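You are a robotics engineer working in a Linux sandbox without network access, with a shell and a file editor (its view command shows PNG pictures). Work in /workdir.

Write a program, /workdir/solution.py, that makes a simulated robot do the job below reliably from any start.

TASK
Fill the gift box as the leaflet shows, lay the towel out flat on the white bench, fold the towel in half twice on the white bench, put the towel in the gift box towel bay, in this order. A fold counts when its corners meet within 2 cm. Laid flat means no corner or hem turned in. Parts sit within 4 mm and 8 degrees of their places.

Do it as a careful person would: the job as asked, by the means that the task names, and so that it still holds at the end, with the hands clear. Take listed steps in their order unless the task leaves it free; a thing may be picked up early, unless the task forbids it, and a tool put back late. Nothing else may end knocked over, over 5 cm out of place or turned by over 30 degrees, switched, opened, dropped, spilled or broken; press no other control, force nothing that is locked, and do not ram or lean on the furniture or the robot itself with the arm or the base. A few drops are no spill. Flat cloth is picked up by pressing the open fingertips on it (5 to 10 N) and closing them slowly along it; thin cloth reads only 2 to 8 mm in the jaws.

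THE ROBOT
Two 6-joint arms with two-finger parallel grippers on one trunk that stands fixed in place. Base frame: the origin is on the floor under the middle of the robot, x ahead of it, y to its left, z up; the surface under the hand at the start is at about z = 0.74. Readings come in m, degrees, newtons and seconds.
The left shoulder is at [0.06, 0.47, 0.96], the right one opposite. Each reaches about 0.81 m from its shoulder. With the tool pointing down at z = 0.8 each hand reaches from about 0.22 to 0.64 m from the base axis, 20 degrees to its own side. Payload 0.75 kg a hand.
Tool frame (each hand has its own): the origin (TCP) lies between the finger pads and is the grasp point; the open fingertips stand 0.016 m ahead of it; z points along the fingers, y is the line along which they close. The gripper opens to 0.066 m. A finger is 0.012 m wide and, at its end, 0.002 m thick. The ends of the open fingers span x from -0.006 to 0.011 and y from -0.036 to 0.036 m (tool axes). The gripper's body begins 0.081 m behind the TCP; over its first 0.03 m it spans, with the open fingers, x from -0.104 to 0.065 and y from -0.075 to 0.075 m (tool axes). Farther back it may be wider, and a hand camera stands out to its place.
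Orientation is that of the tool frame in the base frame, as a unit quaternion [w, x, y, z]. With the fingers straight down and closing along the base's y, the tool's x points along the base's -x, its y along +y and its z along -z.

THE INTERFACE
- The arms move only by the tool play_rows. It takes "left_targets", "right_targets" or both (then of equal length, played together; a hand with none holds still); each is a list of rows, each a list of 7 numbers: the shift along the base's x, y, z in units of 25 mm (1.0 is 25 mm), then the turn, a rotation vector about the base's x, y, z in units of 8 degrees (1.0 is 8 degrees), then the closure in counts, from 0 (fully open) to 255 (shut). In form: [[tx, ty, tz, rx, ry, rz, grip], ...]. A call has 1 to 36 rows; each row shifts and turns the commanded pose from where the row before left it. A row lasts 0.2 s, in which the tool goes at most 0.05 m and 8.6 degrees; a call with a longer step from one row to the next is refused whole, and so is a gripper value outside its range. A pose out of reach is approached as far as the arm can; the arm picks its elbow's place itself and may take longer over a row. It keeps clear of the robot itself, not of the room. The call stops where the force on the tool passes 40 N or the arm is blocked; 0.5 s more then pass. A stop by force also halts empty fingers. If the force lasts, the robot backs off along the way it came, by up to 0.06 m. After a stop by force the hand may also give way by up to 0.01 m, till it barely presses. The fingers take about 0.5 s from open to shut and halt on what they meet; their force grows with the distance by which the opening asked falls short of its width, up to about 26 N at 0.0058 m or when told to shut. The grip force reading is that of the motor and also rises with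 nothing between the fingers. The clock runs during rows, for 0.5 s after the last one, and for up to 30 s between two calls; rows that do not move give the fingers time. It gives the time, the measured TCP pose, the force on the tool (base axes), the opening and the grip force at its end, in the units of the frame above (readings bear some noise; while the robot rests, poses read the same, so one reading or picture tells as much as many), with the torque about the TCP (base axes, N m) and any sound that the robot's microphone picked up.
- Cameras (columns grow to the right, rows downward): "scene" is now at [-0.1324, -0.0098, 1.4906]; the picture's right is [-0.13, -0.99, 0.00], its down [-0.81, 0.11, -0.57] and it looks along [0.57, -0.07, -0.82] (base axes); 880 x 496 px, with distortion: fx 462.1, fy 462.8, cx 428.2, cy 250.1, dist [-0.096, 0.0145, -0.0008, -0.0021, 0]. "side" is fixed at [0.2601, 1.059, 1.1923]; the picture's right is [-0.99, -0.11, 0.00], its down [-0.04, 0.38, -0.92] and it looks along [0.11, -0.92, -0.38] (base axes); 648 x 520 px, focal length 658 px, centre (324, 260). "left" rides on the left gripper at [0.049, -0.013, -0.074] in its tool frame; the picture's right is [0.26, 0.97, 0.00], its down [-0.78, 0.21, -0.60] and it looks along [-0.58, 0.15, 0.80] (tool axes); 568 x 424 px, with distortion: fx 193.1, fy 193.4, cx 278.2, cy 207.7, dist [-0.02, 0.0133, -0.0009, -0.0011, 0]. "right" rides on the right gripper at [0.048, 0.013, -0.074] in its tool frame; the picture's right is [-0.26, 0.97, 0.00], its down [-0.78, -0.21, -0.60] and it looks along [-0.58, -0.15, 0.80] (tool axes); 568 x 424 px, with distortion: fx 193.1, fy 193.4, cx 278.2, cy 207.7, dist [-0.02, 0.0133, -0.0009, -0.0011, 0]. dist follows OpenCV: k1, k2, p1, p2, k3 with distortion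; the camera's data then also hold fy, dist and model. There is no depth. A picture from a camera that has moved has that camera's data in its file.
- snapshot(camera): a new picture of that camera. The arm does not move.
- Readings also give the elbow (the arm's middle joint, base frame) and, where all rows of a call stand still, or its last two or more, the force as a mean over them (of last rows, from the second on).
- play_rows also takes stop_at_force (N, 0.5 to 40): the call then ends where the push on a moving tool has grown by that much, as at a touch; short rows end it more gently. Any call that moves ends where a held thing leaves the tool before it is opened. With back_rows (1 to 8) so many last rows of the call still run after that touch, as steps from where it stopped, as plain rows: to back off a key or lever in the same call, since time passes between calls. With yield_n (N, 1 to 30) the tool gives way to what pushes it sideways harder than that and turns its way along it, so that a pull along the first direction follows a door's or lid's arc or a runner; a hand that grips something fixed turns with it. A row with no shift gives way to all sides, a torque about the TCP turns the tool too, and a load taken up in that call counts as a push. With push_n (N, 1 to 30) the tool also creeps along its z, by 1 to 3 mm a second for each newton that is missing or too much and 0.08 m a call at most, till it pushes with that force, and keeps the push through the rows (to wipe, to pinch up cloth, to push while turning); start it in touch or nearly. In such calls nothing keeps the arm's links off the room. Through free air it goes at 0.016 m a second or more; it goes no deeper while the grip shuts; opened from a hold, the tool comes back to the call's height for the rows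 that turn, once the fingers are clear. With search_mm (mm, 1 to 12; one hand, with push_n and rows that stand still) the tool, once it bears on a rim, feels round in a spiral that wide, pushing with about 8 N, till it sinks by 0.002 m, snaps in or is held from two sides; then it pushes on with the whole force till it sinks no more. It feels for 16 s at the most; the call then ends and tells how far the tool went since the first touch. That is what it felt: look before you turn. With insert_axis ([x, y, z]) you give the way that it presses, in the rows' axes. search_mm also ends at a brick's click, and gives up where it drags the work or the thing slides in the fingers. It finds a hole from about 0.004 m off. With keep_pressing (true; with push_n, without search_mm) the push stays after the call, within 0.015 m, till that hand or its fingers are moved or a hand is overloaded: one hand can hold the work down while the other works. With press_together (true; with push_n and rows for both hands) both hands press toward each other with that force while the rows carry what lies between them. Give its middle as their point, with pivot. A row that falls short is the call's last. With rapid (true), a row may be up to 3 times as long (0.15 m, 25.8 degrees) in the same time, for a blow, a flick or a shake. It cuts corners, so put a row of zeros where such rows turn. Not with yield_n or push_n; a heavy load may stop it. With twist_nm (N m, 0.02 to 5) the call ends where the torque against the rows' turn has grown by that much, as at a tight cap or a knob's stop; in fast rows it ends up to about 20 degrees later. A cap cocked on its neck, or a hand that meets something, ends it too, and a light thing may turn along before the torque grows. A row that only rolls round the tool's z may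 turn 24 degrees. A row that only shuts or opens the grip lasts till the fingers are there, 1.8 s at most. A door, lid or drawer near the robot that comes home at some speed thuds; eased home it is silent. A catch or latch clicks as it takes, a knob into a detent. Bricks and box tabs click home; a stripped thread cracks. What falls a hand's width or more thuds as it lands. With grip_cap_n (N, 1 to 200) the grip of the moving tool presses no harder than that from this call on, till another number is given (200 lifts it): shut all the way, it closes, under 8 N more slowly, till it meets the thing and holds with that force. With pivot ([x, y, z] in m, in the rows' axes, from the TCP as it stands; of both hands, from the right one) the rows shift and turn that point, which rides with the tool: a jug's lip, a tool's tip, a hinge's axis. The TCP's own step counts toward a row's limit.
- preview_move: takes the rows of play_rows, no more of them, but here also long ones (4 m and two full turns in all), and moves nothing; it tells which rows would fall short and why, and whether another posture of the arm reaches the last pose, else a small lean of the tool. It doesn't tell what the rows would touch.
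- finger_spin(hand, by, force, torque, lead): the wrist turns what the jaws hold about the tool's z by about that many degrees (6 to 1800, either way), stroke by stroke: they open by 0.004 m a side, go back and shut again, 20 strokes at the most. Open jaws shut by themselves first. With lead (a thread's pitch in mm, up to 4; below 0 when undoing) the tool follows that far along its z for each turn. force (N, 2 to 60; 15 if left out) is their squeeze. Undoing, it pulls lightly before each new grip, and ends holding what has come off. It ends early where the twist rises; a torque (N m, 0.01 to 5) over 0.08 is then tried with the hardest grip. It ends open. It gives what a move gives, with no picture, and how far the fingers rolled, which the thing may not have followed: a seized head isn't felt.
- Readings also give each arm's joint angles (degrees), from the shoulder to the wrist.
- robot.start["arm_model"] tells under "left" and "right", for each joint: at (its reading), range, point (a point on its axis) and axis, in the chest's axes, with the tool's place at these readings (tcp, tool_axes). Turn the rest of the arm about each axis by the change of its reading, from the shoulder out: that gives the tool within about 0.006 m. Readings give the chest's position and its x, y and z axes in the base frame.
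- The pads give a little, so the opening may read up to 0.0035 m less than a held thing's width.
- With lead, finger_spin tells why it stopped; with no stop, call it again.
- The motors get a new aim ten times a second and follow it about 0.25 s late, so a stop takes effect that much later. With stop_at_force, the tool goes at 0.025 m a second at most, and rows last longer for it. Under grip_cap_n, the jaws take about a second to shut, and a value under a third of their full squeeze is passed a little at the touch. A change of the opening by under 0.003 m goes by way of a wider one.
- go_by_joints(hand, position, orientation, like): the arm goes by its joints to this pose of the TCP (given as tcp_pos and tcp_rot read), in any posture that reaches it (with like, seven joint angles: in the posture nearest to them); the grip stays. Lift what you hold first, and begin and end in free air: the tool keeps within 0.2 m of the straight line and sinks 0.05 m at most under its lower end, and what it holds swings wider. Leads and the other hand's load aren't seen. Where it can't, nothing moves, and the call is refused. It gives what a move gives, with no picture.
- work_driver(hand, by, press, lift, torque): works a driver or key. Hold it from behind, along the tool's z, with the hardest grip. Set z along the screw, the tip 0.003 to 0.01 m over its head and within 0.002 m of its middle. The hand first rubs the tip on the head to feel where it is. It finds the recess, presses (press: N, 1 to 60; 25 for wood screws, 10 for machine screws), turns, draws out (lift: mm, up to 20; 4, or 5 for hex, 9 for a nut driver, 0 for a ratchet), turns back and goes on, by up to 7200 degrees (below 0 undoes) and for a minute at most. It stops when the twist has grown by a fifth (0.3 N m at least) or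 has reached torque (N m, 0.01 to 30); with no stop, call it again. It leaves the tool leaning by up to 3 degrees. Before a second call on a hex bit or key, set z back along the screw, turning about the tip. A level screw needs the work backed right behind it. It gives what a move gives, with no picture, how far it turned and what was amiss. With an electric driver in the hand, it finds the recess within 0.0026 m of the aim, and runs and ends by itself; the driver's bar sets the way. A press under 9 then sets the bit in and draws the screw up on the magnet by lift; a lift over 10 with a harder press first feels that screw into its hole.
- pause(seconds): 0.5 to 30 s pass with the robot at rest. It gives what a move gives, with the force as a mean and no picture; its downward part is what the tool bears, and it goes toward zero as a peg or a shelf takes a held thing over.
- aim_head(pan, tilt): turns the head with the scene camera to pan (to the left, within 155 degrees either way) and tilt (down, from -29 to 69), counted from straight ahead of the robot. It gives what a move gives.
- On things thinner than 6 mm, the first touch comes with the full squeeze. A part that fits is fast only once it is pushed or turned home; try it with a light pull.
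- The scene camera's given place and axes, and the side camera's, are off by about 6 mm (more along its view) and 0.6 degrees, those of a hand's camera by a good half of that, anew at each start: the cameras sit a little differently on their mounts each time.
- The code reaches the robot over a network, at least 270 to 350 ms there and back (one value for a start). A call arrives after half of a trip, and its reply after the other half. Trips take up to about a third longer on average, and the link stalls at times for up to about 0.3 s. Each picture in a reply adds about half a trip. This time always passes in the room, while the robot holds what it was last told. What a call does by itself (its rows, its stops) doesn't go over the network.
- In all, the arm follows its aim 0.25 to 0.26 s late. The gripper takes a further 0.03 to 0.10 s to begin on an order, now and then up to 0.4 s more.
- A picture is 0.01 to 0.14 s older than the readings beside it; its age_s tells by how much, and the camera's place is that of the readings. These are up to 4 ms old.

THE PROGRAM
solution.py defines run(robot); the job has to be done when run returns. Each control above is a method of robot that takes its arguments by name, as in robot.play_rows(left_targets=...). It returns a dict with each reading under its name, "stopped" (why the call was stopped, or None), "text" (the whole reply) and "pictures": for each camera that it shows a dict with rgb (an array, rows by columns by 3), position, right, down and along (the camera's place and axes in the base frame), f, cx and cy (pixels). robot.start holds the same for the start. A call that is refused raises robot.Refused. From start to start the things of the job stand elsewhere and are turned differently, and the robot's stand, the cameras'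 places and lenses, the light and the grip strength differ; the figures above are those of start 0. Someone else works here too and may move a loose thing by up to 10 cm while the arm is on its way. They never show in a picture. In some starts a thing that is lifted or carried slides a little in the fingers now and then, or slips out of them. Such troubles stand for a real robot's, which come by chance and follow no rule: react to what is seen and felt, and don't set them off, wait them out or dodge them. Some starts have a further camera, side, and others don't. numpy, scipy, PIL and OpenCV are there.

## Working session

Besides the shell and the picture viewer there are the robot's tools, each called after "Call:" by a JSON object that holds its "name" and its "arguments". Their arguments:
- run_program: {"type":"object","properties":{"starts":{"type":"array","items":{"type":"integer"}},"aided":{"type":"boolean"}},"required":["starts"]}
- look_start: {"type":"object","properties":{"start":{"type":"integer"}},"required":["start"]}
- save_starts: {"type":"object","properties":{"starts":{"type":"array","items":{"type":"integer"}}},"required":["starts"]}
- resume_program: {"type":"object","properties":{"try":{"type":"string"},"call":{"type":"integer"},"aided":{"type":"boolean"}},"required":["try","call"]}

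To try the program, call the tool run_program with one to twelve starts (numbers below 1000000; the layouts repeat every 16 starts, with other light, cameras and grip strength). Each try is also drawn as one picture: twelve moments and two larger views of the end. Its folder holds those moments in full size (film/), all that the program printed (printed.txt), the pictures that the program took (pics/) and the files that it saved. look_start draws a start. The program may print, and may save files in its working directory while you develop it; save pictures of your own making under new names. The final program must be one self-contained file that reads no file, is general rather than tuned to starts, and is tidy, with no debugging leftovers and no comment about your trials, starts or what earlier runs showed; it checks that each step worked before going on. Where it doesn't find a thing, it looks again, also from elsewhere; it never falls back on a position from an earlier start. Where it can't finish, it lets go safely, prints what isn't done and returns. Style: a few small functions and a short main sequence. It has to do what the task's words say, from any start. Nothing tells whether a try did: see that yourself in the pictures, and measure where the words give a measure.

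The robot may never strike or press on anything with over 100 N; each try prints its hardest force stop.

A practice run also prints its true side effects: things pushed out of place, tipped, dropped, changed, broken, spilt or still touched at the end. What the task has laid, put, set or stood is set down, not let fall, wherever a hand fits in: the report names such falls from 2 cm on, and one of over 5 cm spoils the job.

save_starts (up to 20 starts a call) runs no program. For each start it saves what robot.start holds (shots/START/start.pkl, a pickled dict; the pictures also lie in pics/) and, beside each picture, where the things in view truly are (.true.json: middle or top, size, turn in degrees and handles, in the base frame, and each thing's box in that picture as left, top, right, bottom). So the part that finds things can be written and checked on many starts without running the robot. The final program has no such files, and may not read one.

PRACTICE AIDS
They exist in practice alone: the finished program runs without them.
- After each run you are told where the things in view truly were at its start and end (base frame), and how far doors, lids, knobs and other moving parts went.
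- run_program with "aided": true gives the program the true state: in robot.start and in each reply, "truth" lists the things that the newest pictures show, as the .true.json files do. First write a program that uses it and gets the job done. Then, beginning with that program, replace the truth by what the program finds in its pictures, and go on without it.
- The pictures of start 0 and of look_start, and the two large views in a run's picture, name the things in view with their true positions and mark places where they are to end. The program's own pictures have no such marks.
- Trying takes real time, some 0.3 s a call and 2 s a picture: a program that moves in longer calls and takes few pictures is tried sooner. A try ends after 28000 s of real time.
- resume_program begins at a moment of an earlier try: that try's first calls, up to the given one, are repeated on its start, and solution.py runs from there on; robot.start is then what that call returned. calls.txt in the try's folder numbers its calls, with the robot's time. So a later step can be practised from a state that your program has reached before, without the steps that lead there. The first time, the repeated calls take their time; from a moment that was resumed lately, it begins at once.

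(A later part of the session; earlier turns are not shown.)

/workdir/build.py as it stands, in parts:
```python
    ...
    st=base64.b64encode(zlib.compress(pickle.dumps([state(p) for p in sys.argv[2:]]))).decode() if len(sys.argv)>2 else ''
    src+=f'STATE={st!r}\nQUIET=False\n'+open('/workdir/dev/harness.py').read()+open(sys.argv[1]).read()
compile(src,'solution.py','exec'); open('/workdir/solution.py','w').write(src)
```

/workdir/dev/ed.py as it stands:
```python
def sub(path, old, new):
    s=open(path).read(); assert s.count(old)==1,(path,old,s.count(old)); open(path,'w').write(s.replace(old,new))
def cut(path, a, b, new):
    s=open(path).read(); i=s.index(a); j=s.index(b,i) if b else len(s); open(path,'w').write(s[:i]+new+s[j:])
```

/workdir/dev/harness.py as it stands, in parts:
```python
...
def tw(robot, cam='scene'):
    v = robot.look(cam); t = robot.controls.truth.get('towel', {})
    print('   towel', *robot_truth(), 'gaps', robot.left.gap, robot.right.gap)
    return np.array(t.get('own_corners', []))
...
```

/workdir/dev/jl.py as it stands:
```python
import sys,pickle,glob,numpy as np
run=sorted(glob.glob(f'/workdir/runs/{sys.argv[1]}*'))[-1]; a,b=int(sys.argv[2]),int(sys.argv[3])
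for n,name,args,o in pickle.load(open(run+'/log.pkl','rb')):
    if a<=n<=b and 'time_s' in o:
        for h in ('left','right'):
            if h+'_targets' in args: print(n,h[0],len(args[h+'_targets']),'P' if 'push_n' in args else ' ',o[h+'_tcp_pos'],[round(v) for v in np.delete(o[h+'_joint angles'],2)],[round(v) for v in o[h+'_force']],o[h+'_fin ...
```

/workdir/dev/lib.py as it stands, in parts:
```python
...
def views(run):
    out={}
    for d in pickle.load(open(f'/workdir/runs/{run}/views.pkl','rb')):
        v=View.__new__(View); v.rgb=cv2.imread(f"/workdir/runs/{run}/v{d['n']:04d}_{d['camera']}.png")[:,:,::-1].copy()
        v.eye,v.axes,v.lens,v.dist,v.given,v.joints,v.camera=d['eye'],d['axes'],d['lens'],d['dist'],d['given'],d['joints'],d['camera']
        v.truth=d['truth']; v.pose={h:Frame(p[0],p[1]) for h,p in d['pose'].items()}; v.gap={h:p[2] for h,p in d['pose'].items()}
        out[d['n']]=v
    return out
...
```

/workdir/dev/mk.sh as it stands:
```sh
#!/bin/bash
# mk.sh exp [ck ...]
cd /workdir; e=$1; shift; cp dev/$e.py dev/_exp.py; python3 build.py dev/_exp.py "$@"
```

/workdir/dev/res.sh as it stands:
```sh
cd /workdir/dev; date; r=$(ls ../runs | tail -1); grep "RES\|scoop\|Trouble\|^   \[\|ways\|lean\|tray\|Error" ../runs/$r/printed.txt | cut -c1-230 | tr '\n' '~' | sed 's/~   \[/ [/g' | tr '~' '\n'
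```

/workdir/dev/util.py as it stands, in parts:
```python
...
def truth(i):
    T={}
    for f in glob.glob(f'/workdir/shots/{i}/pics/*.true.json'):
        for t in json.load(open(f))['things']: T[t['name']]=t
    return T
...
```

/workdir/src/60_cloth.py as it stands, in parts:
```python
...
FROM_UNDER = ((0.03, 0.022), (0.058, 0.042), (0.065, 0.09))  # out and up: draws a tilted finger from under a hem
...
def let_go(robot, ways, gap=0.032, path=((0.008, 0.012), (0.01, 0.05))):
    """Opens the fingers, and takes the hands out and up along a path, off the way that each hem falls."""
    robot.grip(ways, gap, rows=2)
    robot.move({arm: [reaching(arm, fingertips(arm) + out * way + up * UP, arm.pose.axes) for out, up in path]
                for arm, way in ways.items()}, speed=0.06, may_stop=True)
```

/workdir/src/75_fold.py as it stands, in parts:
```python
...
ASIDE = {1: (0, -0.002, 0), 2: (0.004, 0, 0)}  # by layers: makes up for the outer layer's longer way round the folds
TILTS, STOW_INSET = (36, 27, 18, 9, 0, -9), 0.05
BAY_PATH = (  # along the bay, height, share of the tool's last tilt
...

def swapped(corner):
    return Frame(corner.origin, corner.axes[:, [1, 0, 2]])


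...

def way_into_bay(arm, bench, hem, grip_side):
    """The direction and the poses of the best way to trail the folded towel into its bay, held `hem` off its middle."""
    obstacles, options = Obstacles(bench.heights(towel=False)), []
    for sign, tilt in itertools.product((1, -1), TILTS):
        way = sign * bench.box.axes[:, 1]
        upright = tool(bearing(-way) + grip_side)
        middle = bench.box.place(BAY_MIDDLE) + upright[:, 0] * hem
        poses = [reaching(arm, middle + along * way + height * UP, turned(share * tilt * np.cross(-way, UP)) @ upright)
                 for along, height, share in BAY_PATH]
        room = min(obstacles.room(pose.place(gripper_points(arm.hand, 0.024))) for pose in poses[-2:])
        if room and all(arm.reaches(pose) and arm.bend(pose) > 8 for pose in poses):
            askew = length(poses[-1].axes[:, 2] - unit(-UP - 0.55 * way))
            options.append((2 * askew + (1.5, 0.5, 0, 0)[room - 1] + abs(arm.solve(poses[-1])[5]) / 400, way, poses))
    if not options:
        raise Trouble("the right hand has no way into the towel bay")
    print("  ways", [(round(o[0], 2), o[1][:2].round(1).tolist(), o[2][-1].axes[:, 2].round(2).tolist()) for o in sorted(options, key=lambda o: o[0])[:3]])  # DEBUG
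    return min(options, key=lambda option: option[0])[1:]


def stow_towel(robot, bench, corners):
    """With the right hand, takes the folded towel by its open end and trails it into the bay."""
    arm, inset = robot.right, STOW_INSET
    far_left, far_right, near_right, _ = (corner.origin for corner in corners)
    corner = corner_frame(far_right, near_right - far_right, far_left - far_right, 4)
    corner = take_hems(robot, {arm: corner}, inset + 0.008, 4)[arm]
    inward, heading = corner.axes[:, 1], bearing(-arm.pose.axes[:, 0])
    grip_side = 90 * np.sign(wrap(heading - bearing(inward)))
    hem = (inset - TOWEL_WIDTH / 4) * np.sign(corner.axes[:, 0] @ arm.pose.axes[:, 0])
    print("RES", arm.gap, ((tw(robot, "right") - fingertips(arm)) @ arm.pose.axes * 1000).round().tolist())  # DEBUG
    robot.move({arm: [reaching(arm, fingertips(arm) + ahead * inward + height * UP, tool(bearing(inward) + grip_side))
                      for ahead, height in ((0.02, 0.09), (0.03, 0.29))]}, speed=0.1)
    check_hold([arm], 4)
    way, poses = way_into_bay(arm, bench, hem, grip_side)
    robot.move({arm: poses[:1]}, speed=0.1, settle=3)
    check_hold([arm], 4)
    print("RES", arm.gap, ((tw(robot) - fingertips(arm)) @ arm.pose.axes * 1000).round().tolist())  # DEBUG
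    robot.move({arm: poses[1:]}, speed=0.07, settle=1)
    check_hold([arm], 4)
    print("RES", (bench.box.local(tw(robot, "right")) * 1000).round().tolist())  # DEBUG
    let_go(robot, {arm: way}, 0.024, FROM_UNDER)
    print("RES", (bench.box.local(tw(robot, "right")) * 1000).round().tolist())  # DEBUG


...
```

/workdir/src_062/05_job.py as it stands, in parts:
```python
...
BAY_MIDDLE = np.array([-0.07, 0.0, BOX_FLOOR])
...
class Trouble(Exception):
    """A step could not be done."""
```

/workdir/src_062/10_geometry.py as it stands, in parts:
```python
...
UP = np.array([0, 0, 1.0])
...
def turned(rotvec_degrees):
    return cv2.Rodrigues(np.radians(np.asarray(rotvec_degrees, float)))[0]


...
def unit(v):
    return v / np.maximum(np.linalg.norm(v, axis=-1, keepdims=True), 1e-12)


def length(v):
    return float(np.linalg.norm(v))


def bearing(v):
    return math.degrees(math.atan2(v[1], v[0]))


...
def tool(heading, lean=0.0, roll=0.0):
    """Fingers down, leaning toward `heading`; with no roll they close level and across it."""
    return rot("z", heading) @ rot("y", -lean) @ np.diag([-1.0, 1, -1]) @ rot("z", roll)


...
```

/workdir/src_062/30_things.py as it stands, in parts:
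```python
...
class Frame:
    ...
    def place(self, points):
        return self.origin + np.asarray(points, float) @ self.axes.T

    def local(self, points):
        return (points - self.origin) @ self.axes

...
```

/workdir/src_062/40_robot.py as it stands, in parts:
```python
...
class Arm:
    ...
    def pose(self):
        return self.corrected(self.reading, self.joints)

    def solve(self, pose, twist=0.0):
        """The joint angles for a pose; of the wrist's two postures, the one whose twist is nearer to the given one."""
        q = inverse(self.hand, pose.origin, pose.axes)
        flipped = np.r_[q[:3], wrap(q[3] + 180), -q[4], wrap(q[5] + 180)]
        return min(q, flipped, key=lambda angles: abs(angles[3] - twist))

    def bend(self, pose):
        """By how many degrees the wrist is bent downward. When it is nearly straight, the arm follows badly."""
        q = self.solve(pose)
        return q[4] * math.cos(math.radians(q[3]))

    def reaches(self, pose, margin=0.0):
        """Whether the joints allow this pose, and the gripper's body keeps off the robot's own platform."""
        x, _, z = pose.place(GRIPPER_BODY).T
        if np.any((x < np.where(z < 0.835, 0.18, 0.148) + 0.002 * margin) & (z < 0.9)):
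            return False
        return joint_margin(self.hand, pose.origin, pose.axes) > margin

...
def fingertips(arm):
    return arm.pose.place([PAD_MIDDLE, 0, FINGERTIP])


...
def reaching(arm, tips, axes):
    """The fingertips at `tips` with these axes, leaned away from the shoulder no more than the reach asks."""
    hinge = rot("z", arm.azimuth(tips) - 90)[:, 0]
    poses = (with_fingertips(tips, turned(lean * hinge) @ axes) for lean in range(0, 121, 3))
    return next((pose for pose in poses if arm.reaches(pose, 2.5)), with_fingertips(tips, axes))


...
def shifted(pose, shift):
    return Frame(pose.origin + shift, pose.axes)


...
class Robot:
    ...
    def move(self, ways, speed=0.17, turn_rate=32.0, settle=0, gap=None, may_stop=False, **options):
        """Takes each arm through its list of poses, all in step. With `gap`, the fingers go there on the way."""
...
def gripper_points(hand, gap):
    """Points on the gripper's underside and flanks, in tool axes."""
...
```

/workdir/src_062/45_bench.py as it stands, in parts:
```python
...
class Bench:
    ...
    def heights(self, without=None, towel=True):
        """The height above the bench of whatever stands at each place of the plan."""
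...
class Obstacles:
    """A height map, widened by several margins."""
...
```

```bash
cd /workdir/dev; cat m.py | head -30; python3 m.py 064_start18 2 1.0 388 391 393 383
```

```text
"""m.py run cols scale n1 n2[:x0,y0,x1,y1] ... -> v/a.png"""
import sys,glob,cv2,numpy as np,os
from util import grid
run=sorted(glob.glob(f'/workdir/runs/{sys.argv[1]}*'))[-1]; cols=int(sys.argv[2]); sc=float(sys.argv[3]); ims=[]
if os.path.exists('/workdir/v/a.png'): os.remove('/workdir/v/a.png')
names=sys.argv[4:] or [os.path.basename(f)[1:5] for f in sorted(glob.glob(run+'/v0*.png'))]
for a in names:
    n,*c=a.split(':'); im=cv2.imread(glob.glob(f'{run}/v{int(n):04d}_*.png')[0])
    if c: x0,y0,x1,y1=map(int,c[0].split(',')); im=im[y0:y1,x0:x1]
    im=cv2.resize(im,None,fx=sc,fy=sc,interpolation=cv2.INTER_AREA if sc<1 else cv2.INTER_CUBIC)
    im=np.clip(255*(im/255.)**0.8,0,255).astype(np.uint8); cv2.putText(im,str(int(n)),(3,14),0,0.5,(0,255,255),1); ims.append(im)
cv2.imwrite('/workdir/v/a.png',grid(ims,cols))
```

View /workdir/v/a.png

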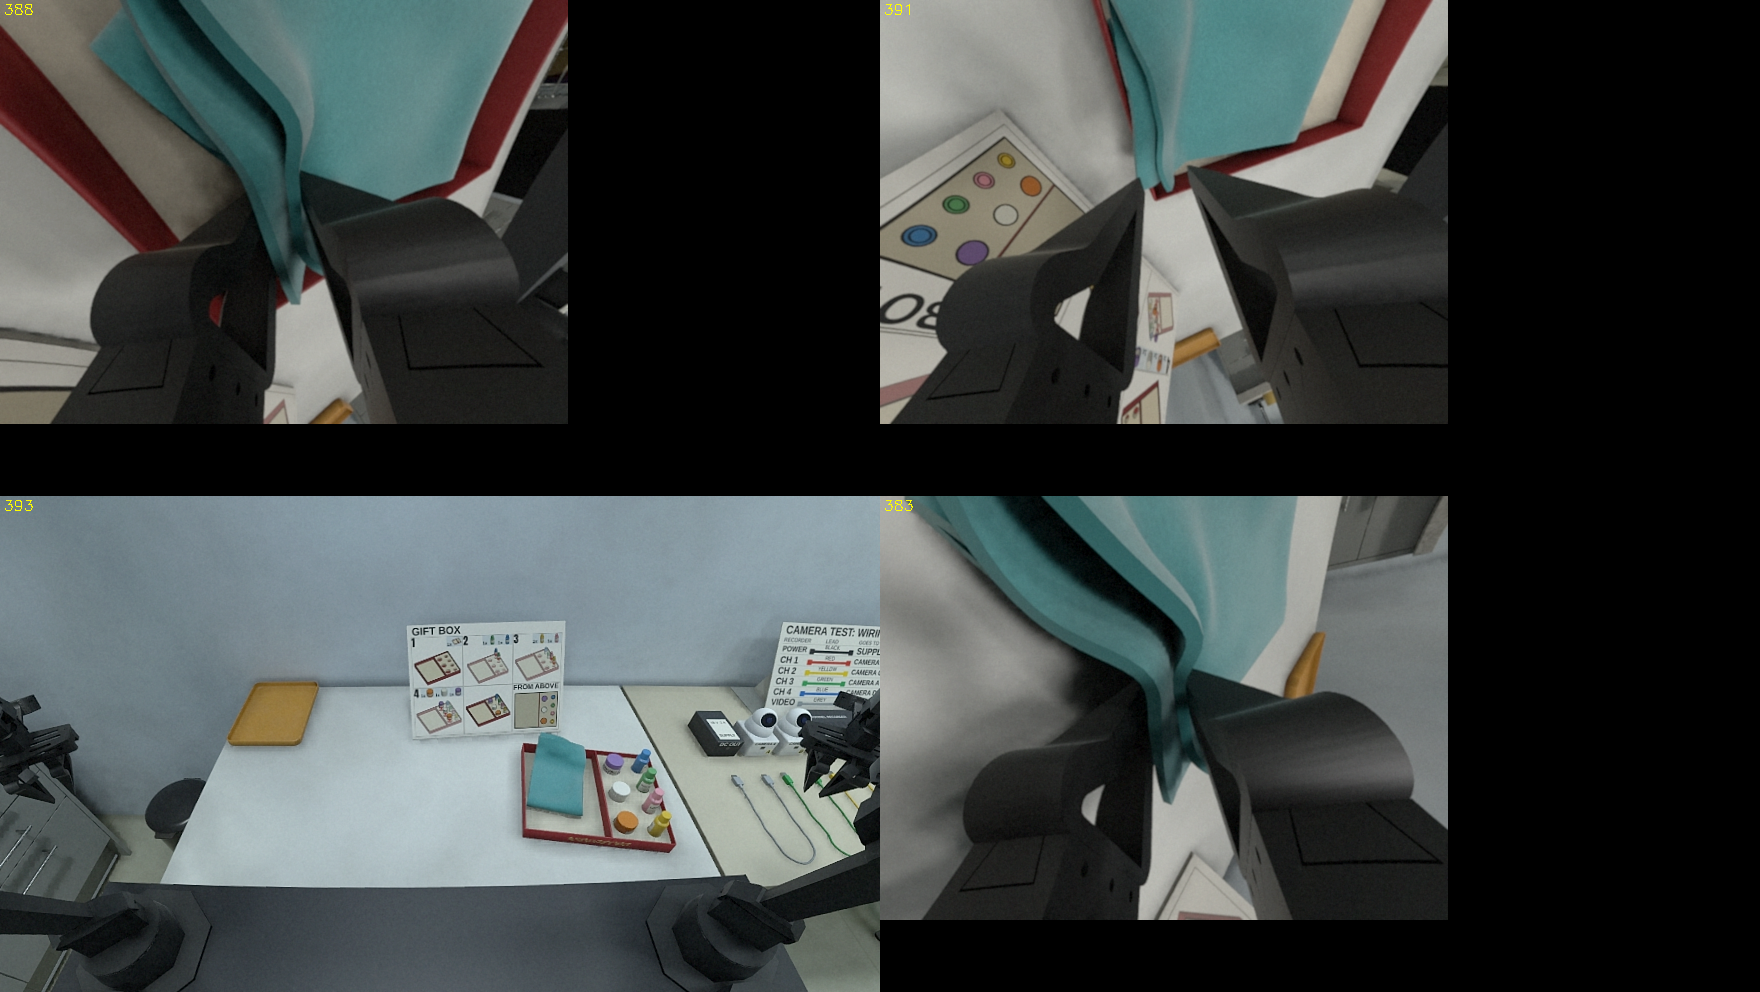

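```bash
cd /workdir/dev; cat lib.py | head -60; sed -n 1,200p harness.py 2>/dev/null | head -150; ls
```

```text
import glob, sys, types, json, pickle
sys.path.insert(0,'/workdir/dev')
import util
from util import load, truth, save, grid
_src=''.join(open(f).read() for f in sorted(glob.glob('/workdir/src/*.py')))
open('/workdir/dev/built.py','w').write(_src)
from built import *
np.set_printoptions(precision=3,suppress=True,linewidth=170)
NAMES={'blue':'shampoo bottle','green':'body wash bottle','pink':'lotion bottle','yellow':'bath oil bottle','purple':'bath salt jar','white':'hand cream jar','orange':'candle tin'}
def scene_pic(i): return load(sorted(glob.glob(f'/workdir/runs/003_start{i}/pics/*scene.png'))[1])
K={k.name:k for k in LEAFLET}
def views(run):
    out={}
    for d in pickle.load(open(f'/workdir/runs/{run}/views.pkl','rb')):
        v=View.__new__(View); v.rgb=cv2.imread(f"/workdir/runs/{run}/v{d['n']:04d}_{d['camera']}.png")[:,:,::-1].copy()
        v.eye,v.axes,v.lens,v.dist,v.given,v.joints,v.camera=d['eye'],d['axes'],d['lens'],d['dist'],d['given'],d['joints'],d['camera']
        v.truth=d['truth']; v.pose={h:Frame(p[0],p[1]) for h,p in d['pose'].items()}; v.gap={h:p[2] for h,p in d['pose'].items()}
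        out[d['n']]=v
    return out
def zoom(view,centre,half,scale,marks=()):
    x,y=int(centre[0])-half,int(centre[1])-half
    M=np.array([[scale,0,-(x-0.5)*scale-0.5],[0,scale,-(y-0.5)*scale-0.5]],float)
    im=cv2.warpAffine(view.rgb,M,(2*half*scale,2*half*scale),flags=cv2.INTER_CUBIC)
    for px,col in marks:
        for p in np.reshape(px,(-1,2)):
            q=M@[p[0],p[1],1]
            if np.abs(q).max()<9999: cv2.circle(im,(int(round(q[0])),int(round(q[1]))),1,col,-1)
    return im
import pickle as _pk, time as _tm, traceback as _tb
np.set_printoptions(precision=3, suppress=True, linewidth=170)
CAP = 3000
class Rec:
    """dev proxy: counts calls, logs replies"""
    def __init__(s, r, n=0):
        s.r, s.start, s.n, s.log, s.Refused, s.t0, s.last, s.truth = r, r.start, n, [], r.Refused, _tm.time(), r.start, {}
        s.time = r.start.get('time_s', 0); s.note(r.start)
    def note(s, o):
        for t in o.get('truth') or []: s.truth[t['name']] = t
    def near(s, p):
        c = np.array(s.truth.get('towel', {}).get('own_corners', []))
        if not len(c) or p is None: return ''
        k = int(np.argmin(np.linalg.norm(c - p, axis=1))); return f'corner {k} off {((p - c[k]) * 1000).round()} (z {c[:, 2]})'
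    def __getattr__(s, name):
        def f(**a):
            if _tm.time() - s.t0 > CAP: raise TimeoutError('cap')
            o = getattr(s.r, name)(**a); s.n += 1; s.note(o)
            if 'time_s' in o: s.last = o; s.time = o['time_s']
            if o.get('stopped'): print('   [call', s.n, 'stopped:', o['stopped'][:90], ']')
            s.log.append((s.n, name, a, {k: ({c: {x: y for x, y in p.items() if x != 'rgb'} for c, p in v.items()} if k == 'pictures' else v) for k, v in o.items()}))
            return o
        return f
_look = Robot.look
_views = []
def _look2(self, camera):
    v = _look(self, camera); c = self.controls
    cv2.imwrite(f'v{c.n:04d}_{camera}.png', v.rgb[:, :, ::-1])
    _views.append(dict(n=c.n, camera=camera, eye=v.eye, axes=v.axes, lens=v.lens, dist=v.dist, given=v.given, joints=v.joints, truth=dict(c.truth),
                       pose={h: (a.pose.origin, a.pose.axes, a.gap) for h, a in self.arms.items()}))
    print(f'   [{c.n} {camera}]')
    return v
Robot.look = _look2
def checkpoint(robot, bench, name, extra=None):
    fr = lambda f: None if f is None else (f.origin, f.axes)
    st = dict(n=robot.controls.n, head=robot.head_error, arms={h: (a.offsets, a.mount, a.aim, a.closure) for h, a in robot.arms.items()}, time=robot.controls.time, seen={h: fr(a.seen_from_camera) for h, a in robot.arms.items()},
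              bench={k: (('F', fr(v)) if isinstance(v, Frame) else v) for k, v in vars(bench).items() if k not in ('parts', 'packed', 'view', 'hold', 'tried')},
              parts={k.name: fr(f) for k, f in bench.parts.items()}, packed=[k.name for k in bench.packed], extra=extra)
    _pk.dump(st, open(f'ck_{name}.pkl', 'wb')); print(f'== checkpoint {name} call {robot.controls.n} t={robot.controls.time} real={_tm.time()-robot.controls.t0:.0f}')
def restore(controls, st):
    def init(a, hand, reply): a.hand = hand; a.read(reply); a.seen_from_camera = Frame(*st['seen'][hand])
    Arm.__init__ = init
    robot, bench = Robot(Rec(controls, st['n'])), Bench(); K = {k.name: k for k in LEAFLET}
    robot.head_error = st['head']
    for h, v in st['arms'].items(): a = robot.arms[h]; a.offsets, a.mount, a.aim, a.closure = v; a.aim = None if a.aim is None or np.abs(a.aim).max() < 3 else a.aim
    for k, v in st['bench'].items(): setattr(bench, k, Frame(*v[1]) if isinstance(v, tuple) and v and isinstance(v[0], str) and v[0] == 'F' else v)
    if isinstance(bench.tray, np.ndarray): bench.tray = None
    bench.parts = {K[n]: Frame(*f) for n, f in st['parts'].items()}; bench.packed = {K[n] for n in st['packed']}
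    return robot, bench
def run(controls):
    if STATE:
        import base64, zlib
        st = min(_pk.loads(zlib.decompress(base64.b64decode(STATE))), key=lambda st: abs(st['time'] - controls.start['time_s'])); robot, bench = restore(controls, st); extra = st['extra']
    else:
        robot, bench, extra = Robot(Rec(controls)), Bench(), None
    try: experiment(robot, bench, extra)
    except Exception: print('\n'.join(l for l in _tb.format_exc().splitlines() if '^^' not in l and '~~' not in l)[-600:])
    _pk.dump(robot.controls.log, open('log.pkl', 'wb')); _pk.dump(_views, open('views.pkl', 'wb'))
    print(f'end t={robot.controls.time} real={_tm.time()-robot.controls.t0:.0f}')
    if QUIET: print('\n' * 1 + ' ' * 3000)
_REC = []
_init = Rec.__init__
def _init2(s, *a): _init(s, *a); _REC[:] = [s]
Rec.__init__ = _init2
def robot_truth():
    t = _REC[0].truth.get('towel', {}); return np.array(t.get('own_corners', [])).round(3).tolist(), t.get('lies_open')
def tw(robot, cam='scene'):
    v = robot.look(cam); t = robot.controls.truth.get('towel', {})
    print('   towel', *robot_truth(), 'gaps', robot.left.gap, robot.right.gap)
    return np.array(t.get('own_corners', []))
def pairs(c):
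    return 'pairs ' + str({f'{i}{j}': ((c[i] - c[j]) * 1000).round().tolist() for i in range(len(c)) for j in range(i) if np.linalg.norm(c[i] - c[j]) < 0.1})
def part_truth(kind):
    T = _REC[0].truth; t, b = T.get(kind.name), T.get('gift box')
    if not t or not b: return ''
    box = level_frame(b['centre'], b['yaw']); return 'truth', ((box.local(np.array(t['centre'])) - at(kind.pocket, BOX_FLOOR + kind.height / 2)) * 1000).round(1), t.get('tilt')
_exp.py
base0.py
built.py
cloth0.py
cloth_old.py
e_all.py
e_c.py
e_drop.py
e_f1.py
e_f2.py
e_f3.py
e_f4.py
e_f5.py
e_f6.py
e_f7.py
e_f8.py
e_f9.py
e_g1.py
e_g2.py
e_id.py
e_items.py
e_keep.py
e_s.py
e_s2.py
e_s3.py
e_s4.py
e_t1.py
e_t10.py
e_t11.py
e_t12.py
e_t2.py
e_t3.py
e_t4.py
e_t5.py
e_t6.py
e_t7.py
e_t8.py
e_t9.py
e_w.py
ed.py
fit_box.py
fit_err.py
fit_fingers.py
fit_play.py
fs.py
grips.pkl
handerr.pkl
harness.py
held.pkl
jl.py
layouts.py
lg.py
lib.py
m.py
ma.sh
mk.sh
mock.py
ov.sh
res.sh
sm.sh
sp.sh
st1.py
t1.py
t10.py
t11.py
t12.py
t13.py
t14.py
t15.py
t16.py
t17.py
t18.py
t19.py
t2.py
t20.py
t21.py
t22.py
t23.py
t24.py
t25.py
t26.py
t27.py
t28.py
t29.py
t3.py
t30.py
t31.py
t32.py
t33.py
t34.py
t35.py
t4.py
t5.py
t6.py
t7.py
t8.py
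t9.py
t_scene.py
tips.pkl
util.py
```

```bash
cd /workdir/dev; python3 - <<'E'
from lib import *
V=views('064_start18')
for n in (376,388,391,393):
    print(n, {k:v for k,v in V[n].truth['towel'].items() if k!='box'})
print(V[393].truth['gift box'])
E
ls ../runs/064_start18/film
```

```text
376 {'name': 'towel', 'centre': [0.406, 0.135, 0.752], 'corners': [[0.339, 0.241, 0.75], [0.339, 0.033, 0.746], [0.465, 0.023, 0.755], [0.469, 0.246, 0.743]], 'top_z': 0.775, 'own_corners': [[0.464, 0.034, 0.743], [0.465, 0.03, 0.749], [0.465, 0.023, 0.755], [0.463, 0.039, 0.769]], 'lies_open': 0.27}
388 {'name': 'towel', 'centre': [0.456, -0.319, 0.759], 'corners': [[0.341, -0.355, 0.749], [0.551, -0.387, 0.748], [0.546, -0.284, 0.801], [0.376, -0.23, 0.761]], 'top_z': 0.804, 'own_corners': [[0.541, -0.295, 0.764], [0.547, -0.293, 0.773], [0.546, -0.284, 0.801], [0.524, -0.283, 0.804]], 'lies_open': 0.23}
391 {'name': 'towel', 'centre': [0.494, -0.319, 0.762], 'corners': [[0.377, -0.354, 0.755], [0.564, -0.402, 0.783], [0.601, -0.293, 0.806], [0.413, -0.229, 0.762]], 'top_z': 0.813, 'own_corners': [[0.591, -0.288, 0.787], [0.596, -0.287, 0.798], [0.601, -0.293, 0.806], [0.578, -0.282, 0.813]], 'lies_open': 0.24}
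393 {'name': 'towel', 'centre': [0.494, -0.319, 0.762], 'corners': [[0.377, -0.354, 0.755], [0.564, -0.402, 0.783], [0.601, -0.293, 0.806], [0.413, -0.229, 0.762]], 'top_z': 0.813, 'own_corners': [[0.591, -0.288, 0.787], [0.596, -0.287, 0.798], [0.601, -0.293, 0.806], [0.578, -0.282, 0.813]], 'lies_open': 0.24}
{'name': 'gift box', 'centre': [0.437, -0.391, 0.758], 'size': [0.33, 0.266, 0.036], 'yaw': -99.0, 'tilt': 0, 'foot_top_z': [0.74, 0.776]}
00_692s.png
01_692s.png
02_693s.png
03_693s.png
04_693s.png
05_693s.png
06_722s.png
07_722s.png
08_740s.png
09_740s.png
10_740s.png
11_740s.png
```

```bash
cd /workdir; PYTHONPATH=dev python3 - <<'E'
from ed import *
sub('src/75_fold.py','''    let_go(robot, {arm: way}, 0.024, FROM_UNDER)
''','''    outward = arm.pose.axes[:, 1] * np.sign(arm.pose.axes[:, 1] @ way)
    robot.move({arm: [shifted(arm.pose, -0.012 * outward)]}, speed=0.03, gap=0.038)
    print("RES", (bench.box.local(tw(robot, "right")) * 1000).round().tolist(), box_corners(robot, bench))  # DEBUG
    robot.move({arm: [reaching(arm, fingertips(arm) + 0.035 * way + 0.08 * UP, arm.pose.axes)]}, speed=0.15, may_stop=True)
''')
sub('src/75_fold.py','''    print("RES", (bench.box.local(tw(robot, "right")) * 1000).round().tolist())  # DEBUG
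    outward''','''    print("RES", (bench.box.local(tw(robot, "right")) * 1000).round().tolist(), box_corners(robot, bench))  # DEBUG
    outward''')
sub('src/75_fold.py','''    print("RES", (bench.box.local(tw(robot, "right")) * 1000).round().tolist())  # DEBUG
''','''    print("RES", (bench.box.local(tw(robot, "right")) * 1000).round().tolist(), box_corners(robot, bench))  # DEBUG
''')
open('dev/harness.py','a').write('''def box_corners(robot, bench):
    c = robot.controls.truth.get('towel', {}).get('corners')
    return (bench.box.local(np.array(c))[:, :2] * 1000).round().astype(int).tolist() if c else ''
''')
E
dev/mk.sh e_s runs/044_start18/ck_done3_375.pkl
```

```text
runs/044_start18/ck_done3_375.pkl resume at call 375
```

Call:
{"name": "resume_program", "arguments": {"try": "044_start18", "call": 375, "aided": true}}

```text
start 18: the program ran to its end; ended at 739 s after 19 calls; force stops 0; side effects: gift tray was pushed out of place; picture: runs/065_start18/film.png
truly, at the start (base frame, m): gift box middle [0.437, -0.391, 0.758], turned -99.0 degrees; shampoo bottle middle [0.46, 0.12, 0.781], turned 76.0 degrees; body wash bottle middle [0.548, 0.013, 0.781], turned -71.0 degrees; lotion bottle middle [0.399, 0.131, 0.781], turned -75.0 degrees; bath oil bottle middle [0.292, 0.023, 0.781], turned -162.0 degrees; bath salt jar middle [0.417, 0.033, 0.766], turned -16.0 degrees; hand cream jar middle [0.475, -0.163, 0.763], turned 28.0 degrees; candle tin middle [0.277, -0.073, 0.761], turned -12.0 degrees; towel middle [0.41, 0.329, 0.773], its own corners [[0.281, 0.344, 0.744], [0.42, 0.4, 0.749], [0.536, 0.285, 0.747], [0.436, 0.396, 0.749]], 22% lying open; white bench top [0.54, -0.03, 0.74], turned -90.0 degrees; gift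 box towel bay top [0.448, -0.322, 0.744], turned -99.0 degrees; towel tray middle [0.49, 0.368, 0.751], turned -113.0 degrees
truly, at the end (base frame, m): gift box middle [0.437, -0.391, 0.758], turned -99.0 degrees; shampoo bottle middle [0.509, -0.535, 0.785], turned -12.0 degrees; body wash bottle middle [0.449, -0.524, 0.785], turned -89.0 degrees; lotion bottle middle [0.387, -0.516, 0.785], turned -63.0 degrees; bath oil bottle middle [0.326, -0.506, 0.785], turned 119.0 degrees; bath salt jar middle [0.512, -0.466, 0.77], turned -145.0 degrees; hand cream jar middle [0.427, -0.453, 0.767], turned 59.0 degrees; candle tin middle [0.343, -0.44, 0.765], turned -31.0 degrees; towel middle [0.46, -0.322, 0.756], its own corners [[0.581, -0.296, 0.748], [0.581, -0.295, 0.754], [0.577, -0.3, 0.759], [0.563, -0.295, 0.773]], 27% lying open; white bench top [0.54, -0.03, 0.74], turned -90.0 degrees; gift box towel bay top [0.448, -0.322, 0.744], turned -99.0 degrees; grey lead middle [0.334, -0.855, 0.743]; grey plug middle [0.472, -0.809, 0.746], turned -90.0 degrees; grey plug middle [0.472, -0.901, 0.746], turned -90.0 degrees
```

```bash
bash /workdir/dev/res.sh
```

```text
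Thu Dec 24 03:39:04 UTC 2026
   [376 scene]
RES before (16.1, 26.5)
  lean 6 0 [55. 59. 43.  2. 64. 58.] [48. 53. 70. 61. 32.  5.] [378 right]
  lean 12 0 [57. 59. 52. -5. 52. 64.] [48. 58. 69. 68. 30. -3.]
  scoop [('right', 0.012)] [383 right]
RES 0.012 [[-35.0, -22.0, -11.0], [-40.0, -23.0, -20.0], [-46.0, -11.0, -47.0], [-42.0, 12.0, -38.0]]
  ways [(np.float64(0.23), [1.0, -0.1], [-0.45, 0.07, -0.89]), (np.float64(0.28), [1.0, -0.1], [-0.5, 0.11, -0.86]), (np.float64(0.55), [1.0, -0.1], [-0.31, 0.05, -0.95])] [386 scene]
RES 0.0109 [[-26.0, -24.0, -6.0], [-28.0, -25.0, -18.0], [-34.0, -9.0, -44.0], [-31.0, 10.0, -37.0]] [388 right]
RES [[-111.0, 90.0, 22.0], [-113.0, 96.0, 30.0], [-117.0, 97.0, 59.0], [-115.0, 75.0, 64.0]] [[-20, -98], [-16, 113], [-117, 97], [-148, -81]] [390 right]
RES [[-114.0, 90.0, 28.0], [-116.0, 95.0, 38.0], [-118.0, 99.0, 58.0], [-117.0, 80.0, 70.0]] [[-20, -98], [-2, 96], [-118, 99], [-149, -81]] [392 right]
RES [[-113.0, 130.0, 8.0], [-114.0, 130.0, 14.0], [-109.0, 127.0, 19.0], [-111.0, 112.0, 33.0]] [[-20, -98], [10, 114], [-114, 130], [-149, -81]] [394 scene]
RES True (18.0, 30.8) [[-113.0, 130.0, 8.0], [-114.0, 130.0, 14.0], [-108.0, 127.0, 19.0], [-111.0, 112.0, 33.0]]
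```

```bash
cd /workdir; cat dev/fs.py; python3 dev/fs.py 061 062
```

```text
import glob,re,sys,ast,numpy as np
np.set_printoptions(precision=0,suppress=True,linewidth=200)
for d in sorted(sum((glob.glob(f'/workdir/runs/{p}*') for p in sys.argv[1:]),[])):
    L=open(d+'/printed.txt').read().split('\n')
    for i,l in enumerate(L):
        m=re.match(r'== checkpoint done([234])_',l)
        if m and L[i+2].startswith('  truth'):
            c=np.array(ast.literal_eval(L[i+2][8:])[0]); 
            if not len(c): continue
            c=c[np.argsort(c[:,2])]
            if m[1]=='2':
                if np.ptp(c[:,1])<0.3: continue
                r=c[c[:,1]<c[:,1].mean()]; q=c[c[:,1]>c[:,1].mean()]
                print(d[-11:],'fold1 top-bottom right',(r[-1]-r[0])*1000,'left',(q[-1]-q[0])*1000)
            else: print(d[-11:],'fold2' if m[1]=='3' else 'bay  ',((c-c[0])*1000)[1:].round().tolist(), round(1000*max(np.linalg.norm((a-b)[:2]) for a in c for b in c)))
061_start20 fold1 top-bottom right [-4. -7. 18.] left [ 5. -6.  4.]
061_start21 fold1 top-bottom right [ -3. -12.   9.] left [ 5. -9.  7.]
061_start21 fold2 [[-3.0, -11.0, 6.0], [-1.0, -11.0, 13.0], [-6.0, -1.0, 20.0]] 11
062_start24 fold1 top-bottom right [  4. -10.   7.] left [ 5. -4. 10.]
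062_start24 fold2 [[5.0, -9.0, 6.0], [15.0, -14.0, 10.0], [6.0, -2.0, 22.0]] 21
062_start24 fold2 [[-43.0, 35.0, 47.0], [-43.0, 39.0, 56.0], [-71.0, 68.0, 58.0]] 98
062_start25 fold1 top-bottom right [ -9. -13.   2.] left [  7. -10.  12.]
062_start25 fold2 [[-9.0, -12.0, 4.0], [-1.0, -19.0, 9.0], [-10.0, -6.0, 24.0]] 19
062_start25 fold2 [[-4.0, 13.0, 12.0], [-5.0, 9.0, 24.0], [-22.0, 22.0, 44.0]] 31
062_start25 fold1 top-bottom right [-8. -6. 16.] left [  4. -10.  14.]
062_start27 fold1 top-bottom right [ 5. -8.  7.] left [ 3. -4. 13.]
062_start27 fold2 [[5.0, -7.0, 5.0], [1.0, -25.0, 8.0], [-4.0, -6.0, 21.0]] 25
062_start27 fold2 [[-19.0, 35.0, 2.0], [-32.0, 46.0, 6.0], [-34.0, 40.0, 27.0]] 56
062_start27 fold1 top-bottom right [ -1. -10.   6.] left [ 6. -9. 14.]
062_start27 fold2 [[-2.0, -10.0, 5.0], [-5.0, -14.0, 11.0], [-13.0, -2.0, 22.0]] 15
062_start27 bay   [[23.0, 22.0, 16.0], [22.0, 15.0, 30.0], [19.0, 25.0, 40.0]] 32
062_start29 fold1 top-bottom right [-2. -4. 10.] left [ 9. -6.  6.]
062_start29 fold2 [[-3.0, -4.0, 5.0], [4.0, -10.0, 11.0], [-5.0, 4.0, 17.0]] 17
062_start29 fold2 [[-41.0, 49.0, 19.0], [-109.0, 80.0, 56.0], [-88.0, 76.0, 59.0]] 135
062_start29 fold1 top-bottom right [ 2. -3.  7.] left [  2. -10.   7.]
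062_start30 fold1 top-bottom right [ 0.  0. 17.] left [1. 0. 6.]
062_start31 fold1 top-bottom right [ 4. -7. 13.] left [ 4. -7.  7.]
062_start31 fold2 [[4.0, -8.0, 6.0], [2.0, -14.0, 12.0], [-2.0, -2.0, 20.0]] 14
062_start31 fold2 [[7.0, -6.0, 6.0], [8.0, -13.0, 12.0], [4.0, -3.0, 19.0]] 15
062_start31 bay   [[-136.0, 124.0, 0.0], [14.0, 6.0, 3.0], [12.0, 9.0, 12.0]] 191
```

```bash
cd /workdir/dev; python3 m.py 065_start18 2 1.5 392 394:440,180,740,400 383 378
```

```text
(no output)
```

View /workdir/v/a.png

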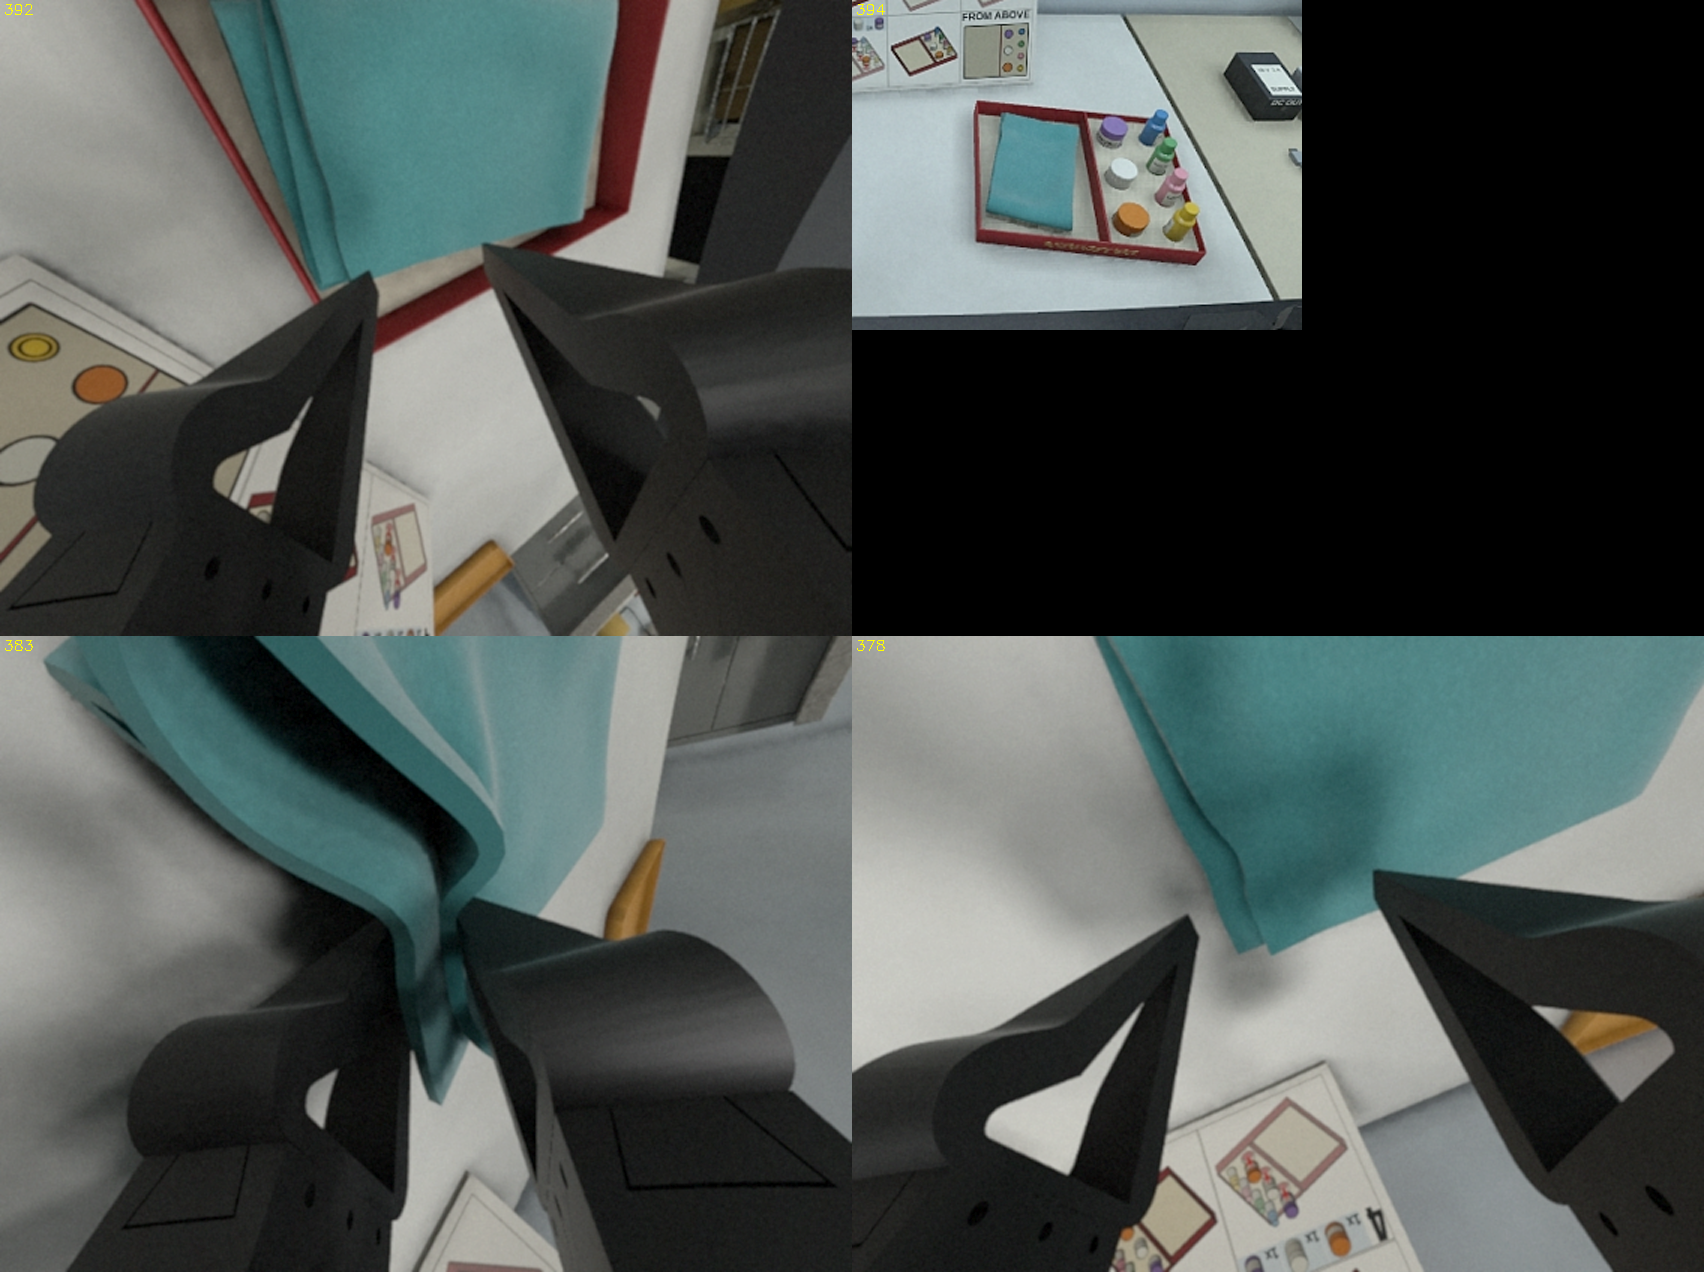

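```bash
cd /workdir; PYTHONPATH=dev python3 - <<'E'
from ed import *
cut('src/75_fold.py','TILTS, STOW_INSET =','def swapped','''STACK_INSET = 0.07  # the folded towel is held this far from its corner
BAY_PATH = (  # along the bay, height, and how far the tool has gone from its first tilt to its last
    (-0.095, 0.3, 0), (-0.105, 0.188, 0), (-0.05, 0.163, 0), (0.013, 0.093, 0.3), (0.045, 0.043, 1), (0.055, 0.018, 1))


''')
cut('src/75_fold.py','def way_into_bay','def stow_towel','''def way_into_bay(arm, bench, hem, grip_side):
    """The direction and the poses of the best way to trail the folded towel into its bay, held `hem` off its middle.

    The layers keep their places best when the tool leans as it did when it took them."""
    obstacles, options = Obstacles(bench.heights(towel=False)), []
    for sign, first, last in itertools.product((1, -1), range(45, -1, -9), range(36, -10, -9)):
        way = sign * bench.box.axes[:, 1]
        upright = tool(bearing(-way) + grip_side)
        middle = bench.box.place(BAY_MIDDLE) + upright[:, 0] * hem
        poses = [reaching(arm, middle + along * way + height * UP, turned((first + share * (last - first)) * np.cross(-way, UP)) @ upright)
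                 for along, height, share in BAY_PATH]
        room = min(obstacles.room(pose.place(gripper_points(arm.hand, 0.024))) for pose in poses[-2:])
        if room and all(arm.reaches(pose) and arm.bend(pose) > 8 for pose in poses):
            askew = sum(length(poses[k].axes[:, 2] - unit(-UP - slope * way)) for k, slope in ((1, 1.0), (-1, 0.55)))
            options.append((2 * askew + (1.5, 0.5, 0, 0)[room - 1] + abs(arm.solve(poses[-1])[5]) / 400, way, poses))
    if not options:
        raise Trouble("the right hand has no way into the towel bay")
    print("  ways", [(round(o[0], 2), o[1][:2].round(1).tolist(), o[2][1].axes[:, 2].round(2).tolist(), o[2][-1].axes[:, 2].round(2).tolist()) for o in sorted(options, key=lambda o: o[0])[:2]])  # DEBUG
    return min(options, key=lambda option: option[0])[1:]


''')
sub('src/75_fold.py','arm, inset = robot.right, STOW_INSET','arm, inset = robot.right, STACK_INSET')
E
dev/mk.sh e_s runs/044_start18/ck_done3_375.pkl
```

```text
runs/044_start18/ck_done3_375.pkl resume at call 375
```

Call:
{"name": "resume_program", "arguments": {"try": "044_start18", "call": 375, "aided": true}}

```text
start 18: the program ran to its end; ended at 746 s after 23 calls; force stops 2, the hardest at 40 N; side effects: gift tray was pushed out of place; picture: runs/066_start18/film.png
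truly, at the start (base frame, m): gift box middle [0.437, -0.391, 0.758], turned -99.0 degrees; shampoo bottle middle [0.46, 0.12, 0.781], turned 76.0 degrees; body wash bottle middle [0.548, 0.013, 0.781], turned -71.0 degrees; lotion bottle middle [0.399, 0.131, 0.781], turned -75.0 degrees; bath oil bottle middle [0.292, 0.023, 0.781], turned -162.0 degrees; bath salt jar middle [0.417, 0.033, 0.766], turned -16.0 degrees; hand cream jar middle [0.475, -0.163, 0.763], turned 28.0 degrees; candle tin middle [0.277, -0.073, 0.761], turned -12.0 degrees; towel middle [0.41, 0.329, 0.773], its own corners [[0.281, 0.344, 0.744], [0.42, 0.4, 0.749], [0.536, 0.285, 0.747], [0.436, 0.396, 0.749]], 22% lying open; white bench top [0.54, -0.03, 0.74], turned -90.0 degrees; gift box towel bay top [0.448, -0.322, 0.744], turned -99.0 degrees; towel tray middle [0.49, 0.368, 0.751], turned -113.0 degrees
truly, at the end (base frame, m): gift box middle [0.437, -0.391, 0.758], turned -99.0 degrees; shampoo bottle middle [0.509, -0.535, 0.785], turned -12.0 degrees; body wash bottle middle [0.449, -0.524, 0.785], turned -89.0 degrees; lotion bottle middle [0.387, -0.516, 0.785], turned -63.0 degrees; bath oil bottle middle [0.326, -0.506, 0.785], turned 119.0 degrees; bath salt jar middle [0.512, -0.466, 0.77], turned -145.0 degrees; hand cream jar middle [0.427, -0.453, 0.767], turned 60.0 degrees; candle tin middle [0.343, -0.44, 0.765], turned -31.0 degrees; towel middle [0.461, -0.335, 0.759], its own corners [[0.534, -0.277, 0.762], [0.558, -0.283, 0.749], [0.562, -0.295, 0.753], [0.554, -0.291, 0.78]], 25% lying open; white bench top [0.54, -0.03, 0.74], turned -90.0 degrees; gift box towel bay top [0.448, -0.322, 0.744], turned -99.0 degrees; grey lead middle [0.334, -0.855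, 0.743]; grey plug middle [0.472, -0.809, 0.746], turned -90.0 degrees; grey plug middle [0.472, -0.901, 0.746], turned -90.0 degrees
```

```bash
bash /workdir/dev/res.sh
```

```text
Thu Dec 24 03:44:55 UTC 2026
   [376 scene]
RES before (16.1, 26.5)
  lean 0 0 [55. 59. 42.  7. 68. 56.] [50. 50. 74. 64. 30.  2.] [378 right]
  lean 6 0 [56. 59. 51.  2. 55. 60.] [50. 56. 73. 72. 28. -7.] [call 381 stopped: stopped in row 10 (right hand): the force on the tool passed its limit at 40 N (the readin ] [call 383 stopped: stopped in row 3 (right hand): the force on the tool passed its limit at 40 N (the reading ]
  scoop [('right', 0.0123)] [387 right]
RES 0.0123 [[-43.0, -35.0, -14.0], [-52.0, -37.0, -21.0], [-60.0, -26.0, -42.0], [-66.0, 9.0, -40.0]]
  ways [(np.float64(0.24), [1.0, -0.1], [-0.7, 0.1, -0.71], [-0.45, 0.07, -0.89]), (np.float64(0.43), [1.0, -0.1], [-0.7, 0.1, -0.71], [-0.58, 0.09, -0.81])] [390 scene]
RES 0.0115 [[-37.0, -43.0, -6.0], [-41.0, -43.0, -13.0], [-52.0, -26.0, -39.0], [-56.0, 12.0, -38.0]] [392 right]
RES [[-110.0, 89.0, 18.0], [-113.0, 91.0, 24.0], [-117.0, 91.0, 52.0], [-117.0, 66.0, 71.0]] [[3, -90], [-12, 89], [-117, 91], [-125, -81]] [394 right]
RES [[-116.0, 82.0, 31.0], [-120.0, 82.0, 37.0], [-123.0, 86.0, 48.0], [-124.0, 66.0, 70.0]] [[2, -92], [-5, 91], [-123, 86], [-125, -82]] [396 right]
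RES [[-125.0, 81.0, 22.0], [-123.0, 105.0, 9.0], [-111.0, 111.0, 13.0], [-114.0, 103.0, 40.0]] [[3, -91], [-10, 121], [-123, 105], [-125, -80]] [398 scene]
RES True (33.3, 34.5) [[-125.0, 81.0, 22.0], [-123.0, 105.0, 9.0], [-111.0, 111.0, 13.0], [-114.0, 103.0, 40.0]]
```

```bash
cd /workdir/dev; python3 m.py 066_start18 3 1.1 387 392 394 396 398:440,180,740,400; python3 jl.py 066_start18 379 386 | cut -c1-220
```

```text
379 r 6   [0.4075, 0.0442, 0.7649] [56, 60, 50, 2, 56, 56] [-1, -4, 4] 0.0627  
380 r 4 P [0.4071, 0.0436, 0.7621] [56, 60, 50, 2, 56, 56] [-13, -22, 14] 0.0638  
381 r 20 P [0.4113, 0.0607, 0.761] [52, 59, 55, 21, 46, 40] [-5, -6, 1] 0.028  stopped in row 10 (right hand): the force on the tool passed
382 r 4 P [0.4157, 0.0675, 0.7602] [52, 61, 52, 20, 46, 41] [-7, -9, 6] 0.0277  
383 r 11 P [0.4168, 0.0701, 0.7609] [52, 60, 54, 24, 43, 37] [-5, -7, 2] 0.0216  stopped in row 3 (right hand): the force on the tool passed 
384 r 4 P [0.422, 0.0763, 0.7603] [52, 62, 52, 24, 43, 38] [-7, -11, 7] 0.0221  
385 r 9 P [0.4284, 0.0953, 0.7585] [51, 63, 53, 37, 35, 26] [-8, -13, 12] 0.0126  
386 r 3   [0.4238, 0.0919, 0.7624] [51, 62, 54, 36, 36, 28] [12, 14, -5] 0.0123  
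```

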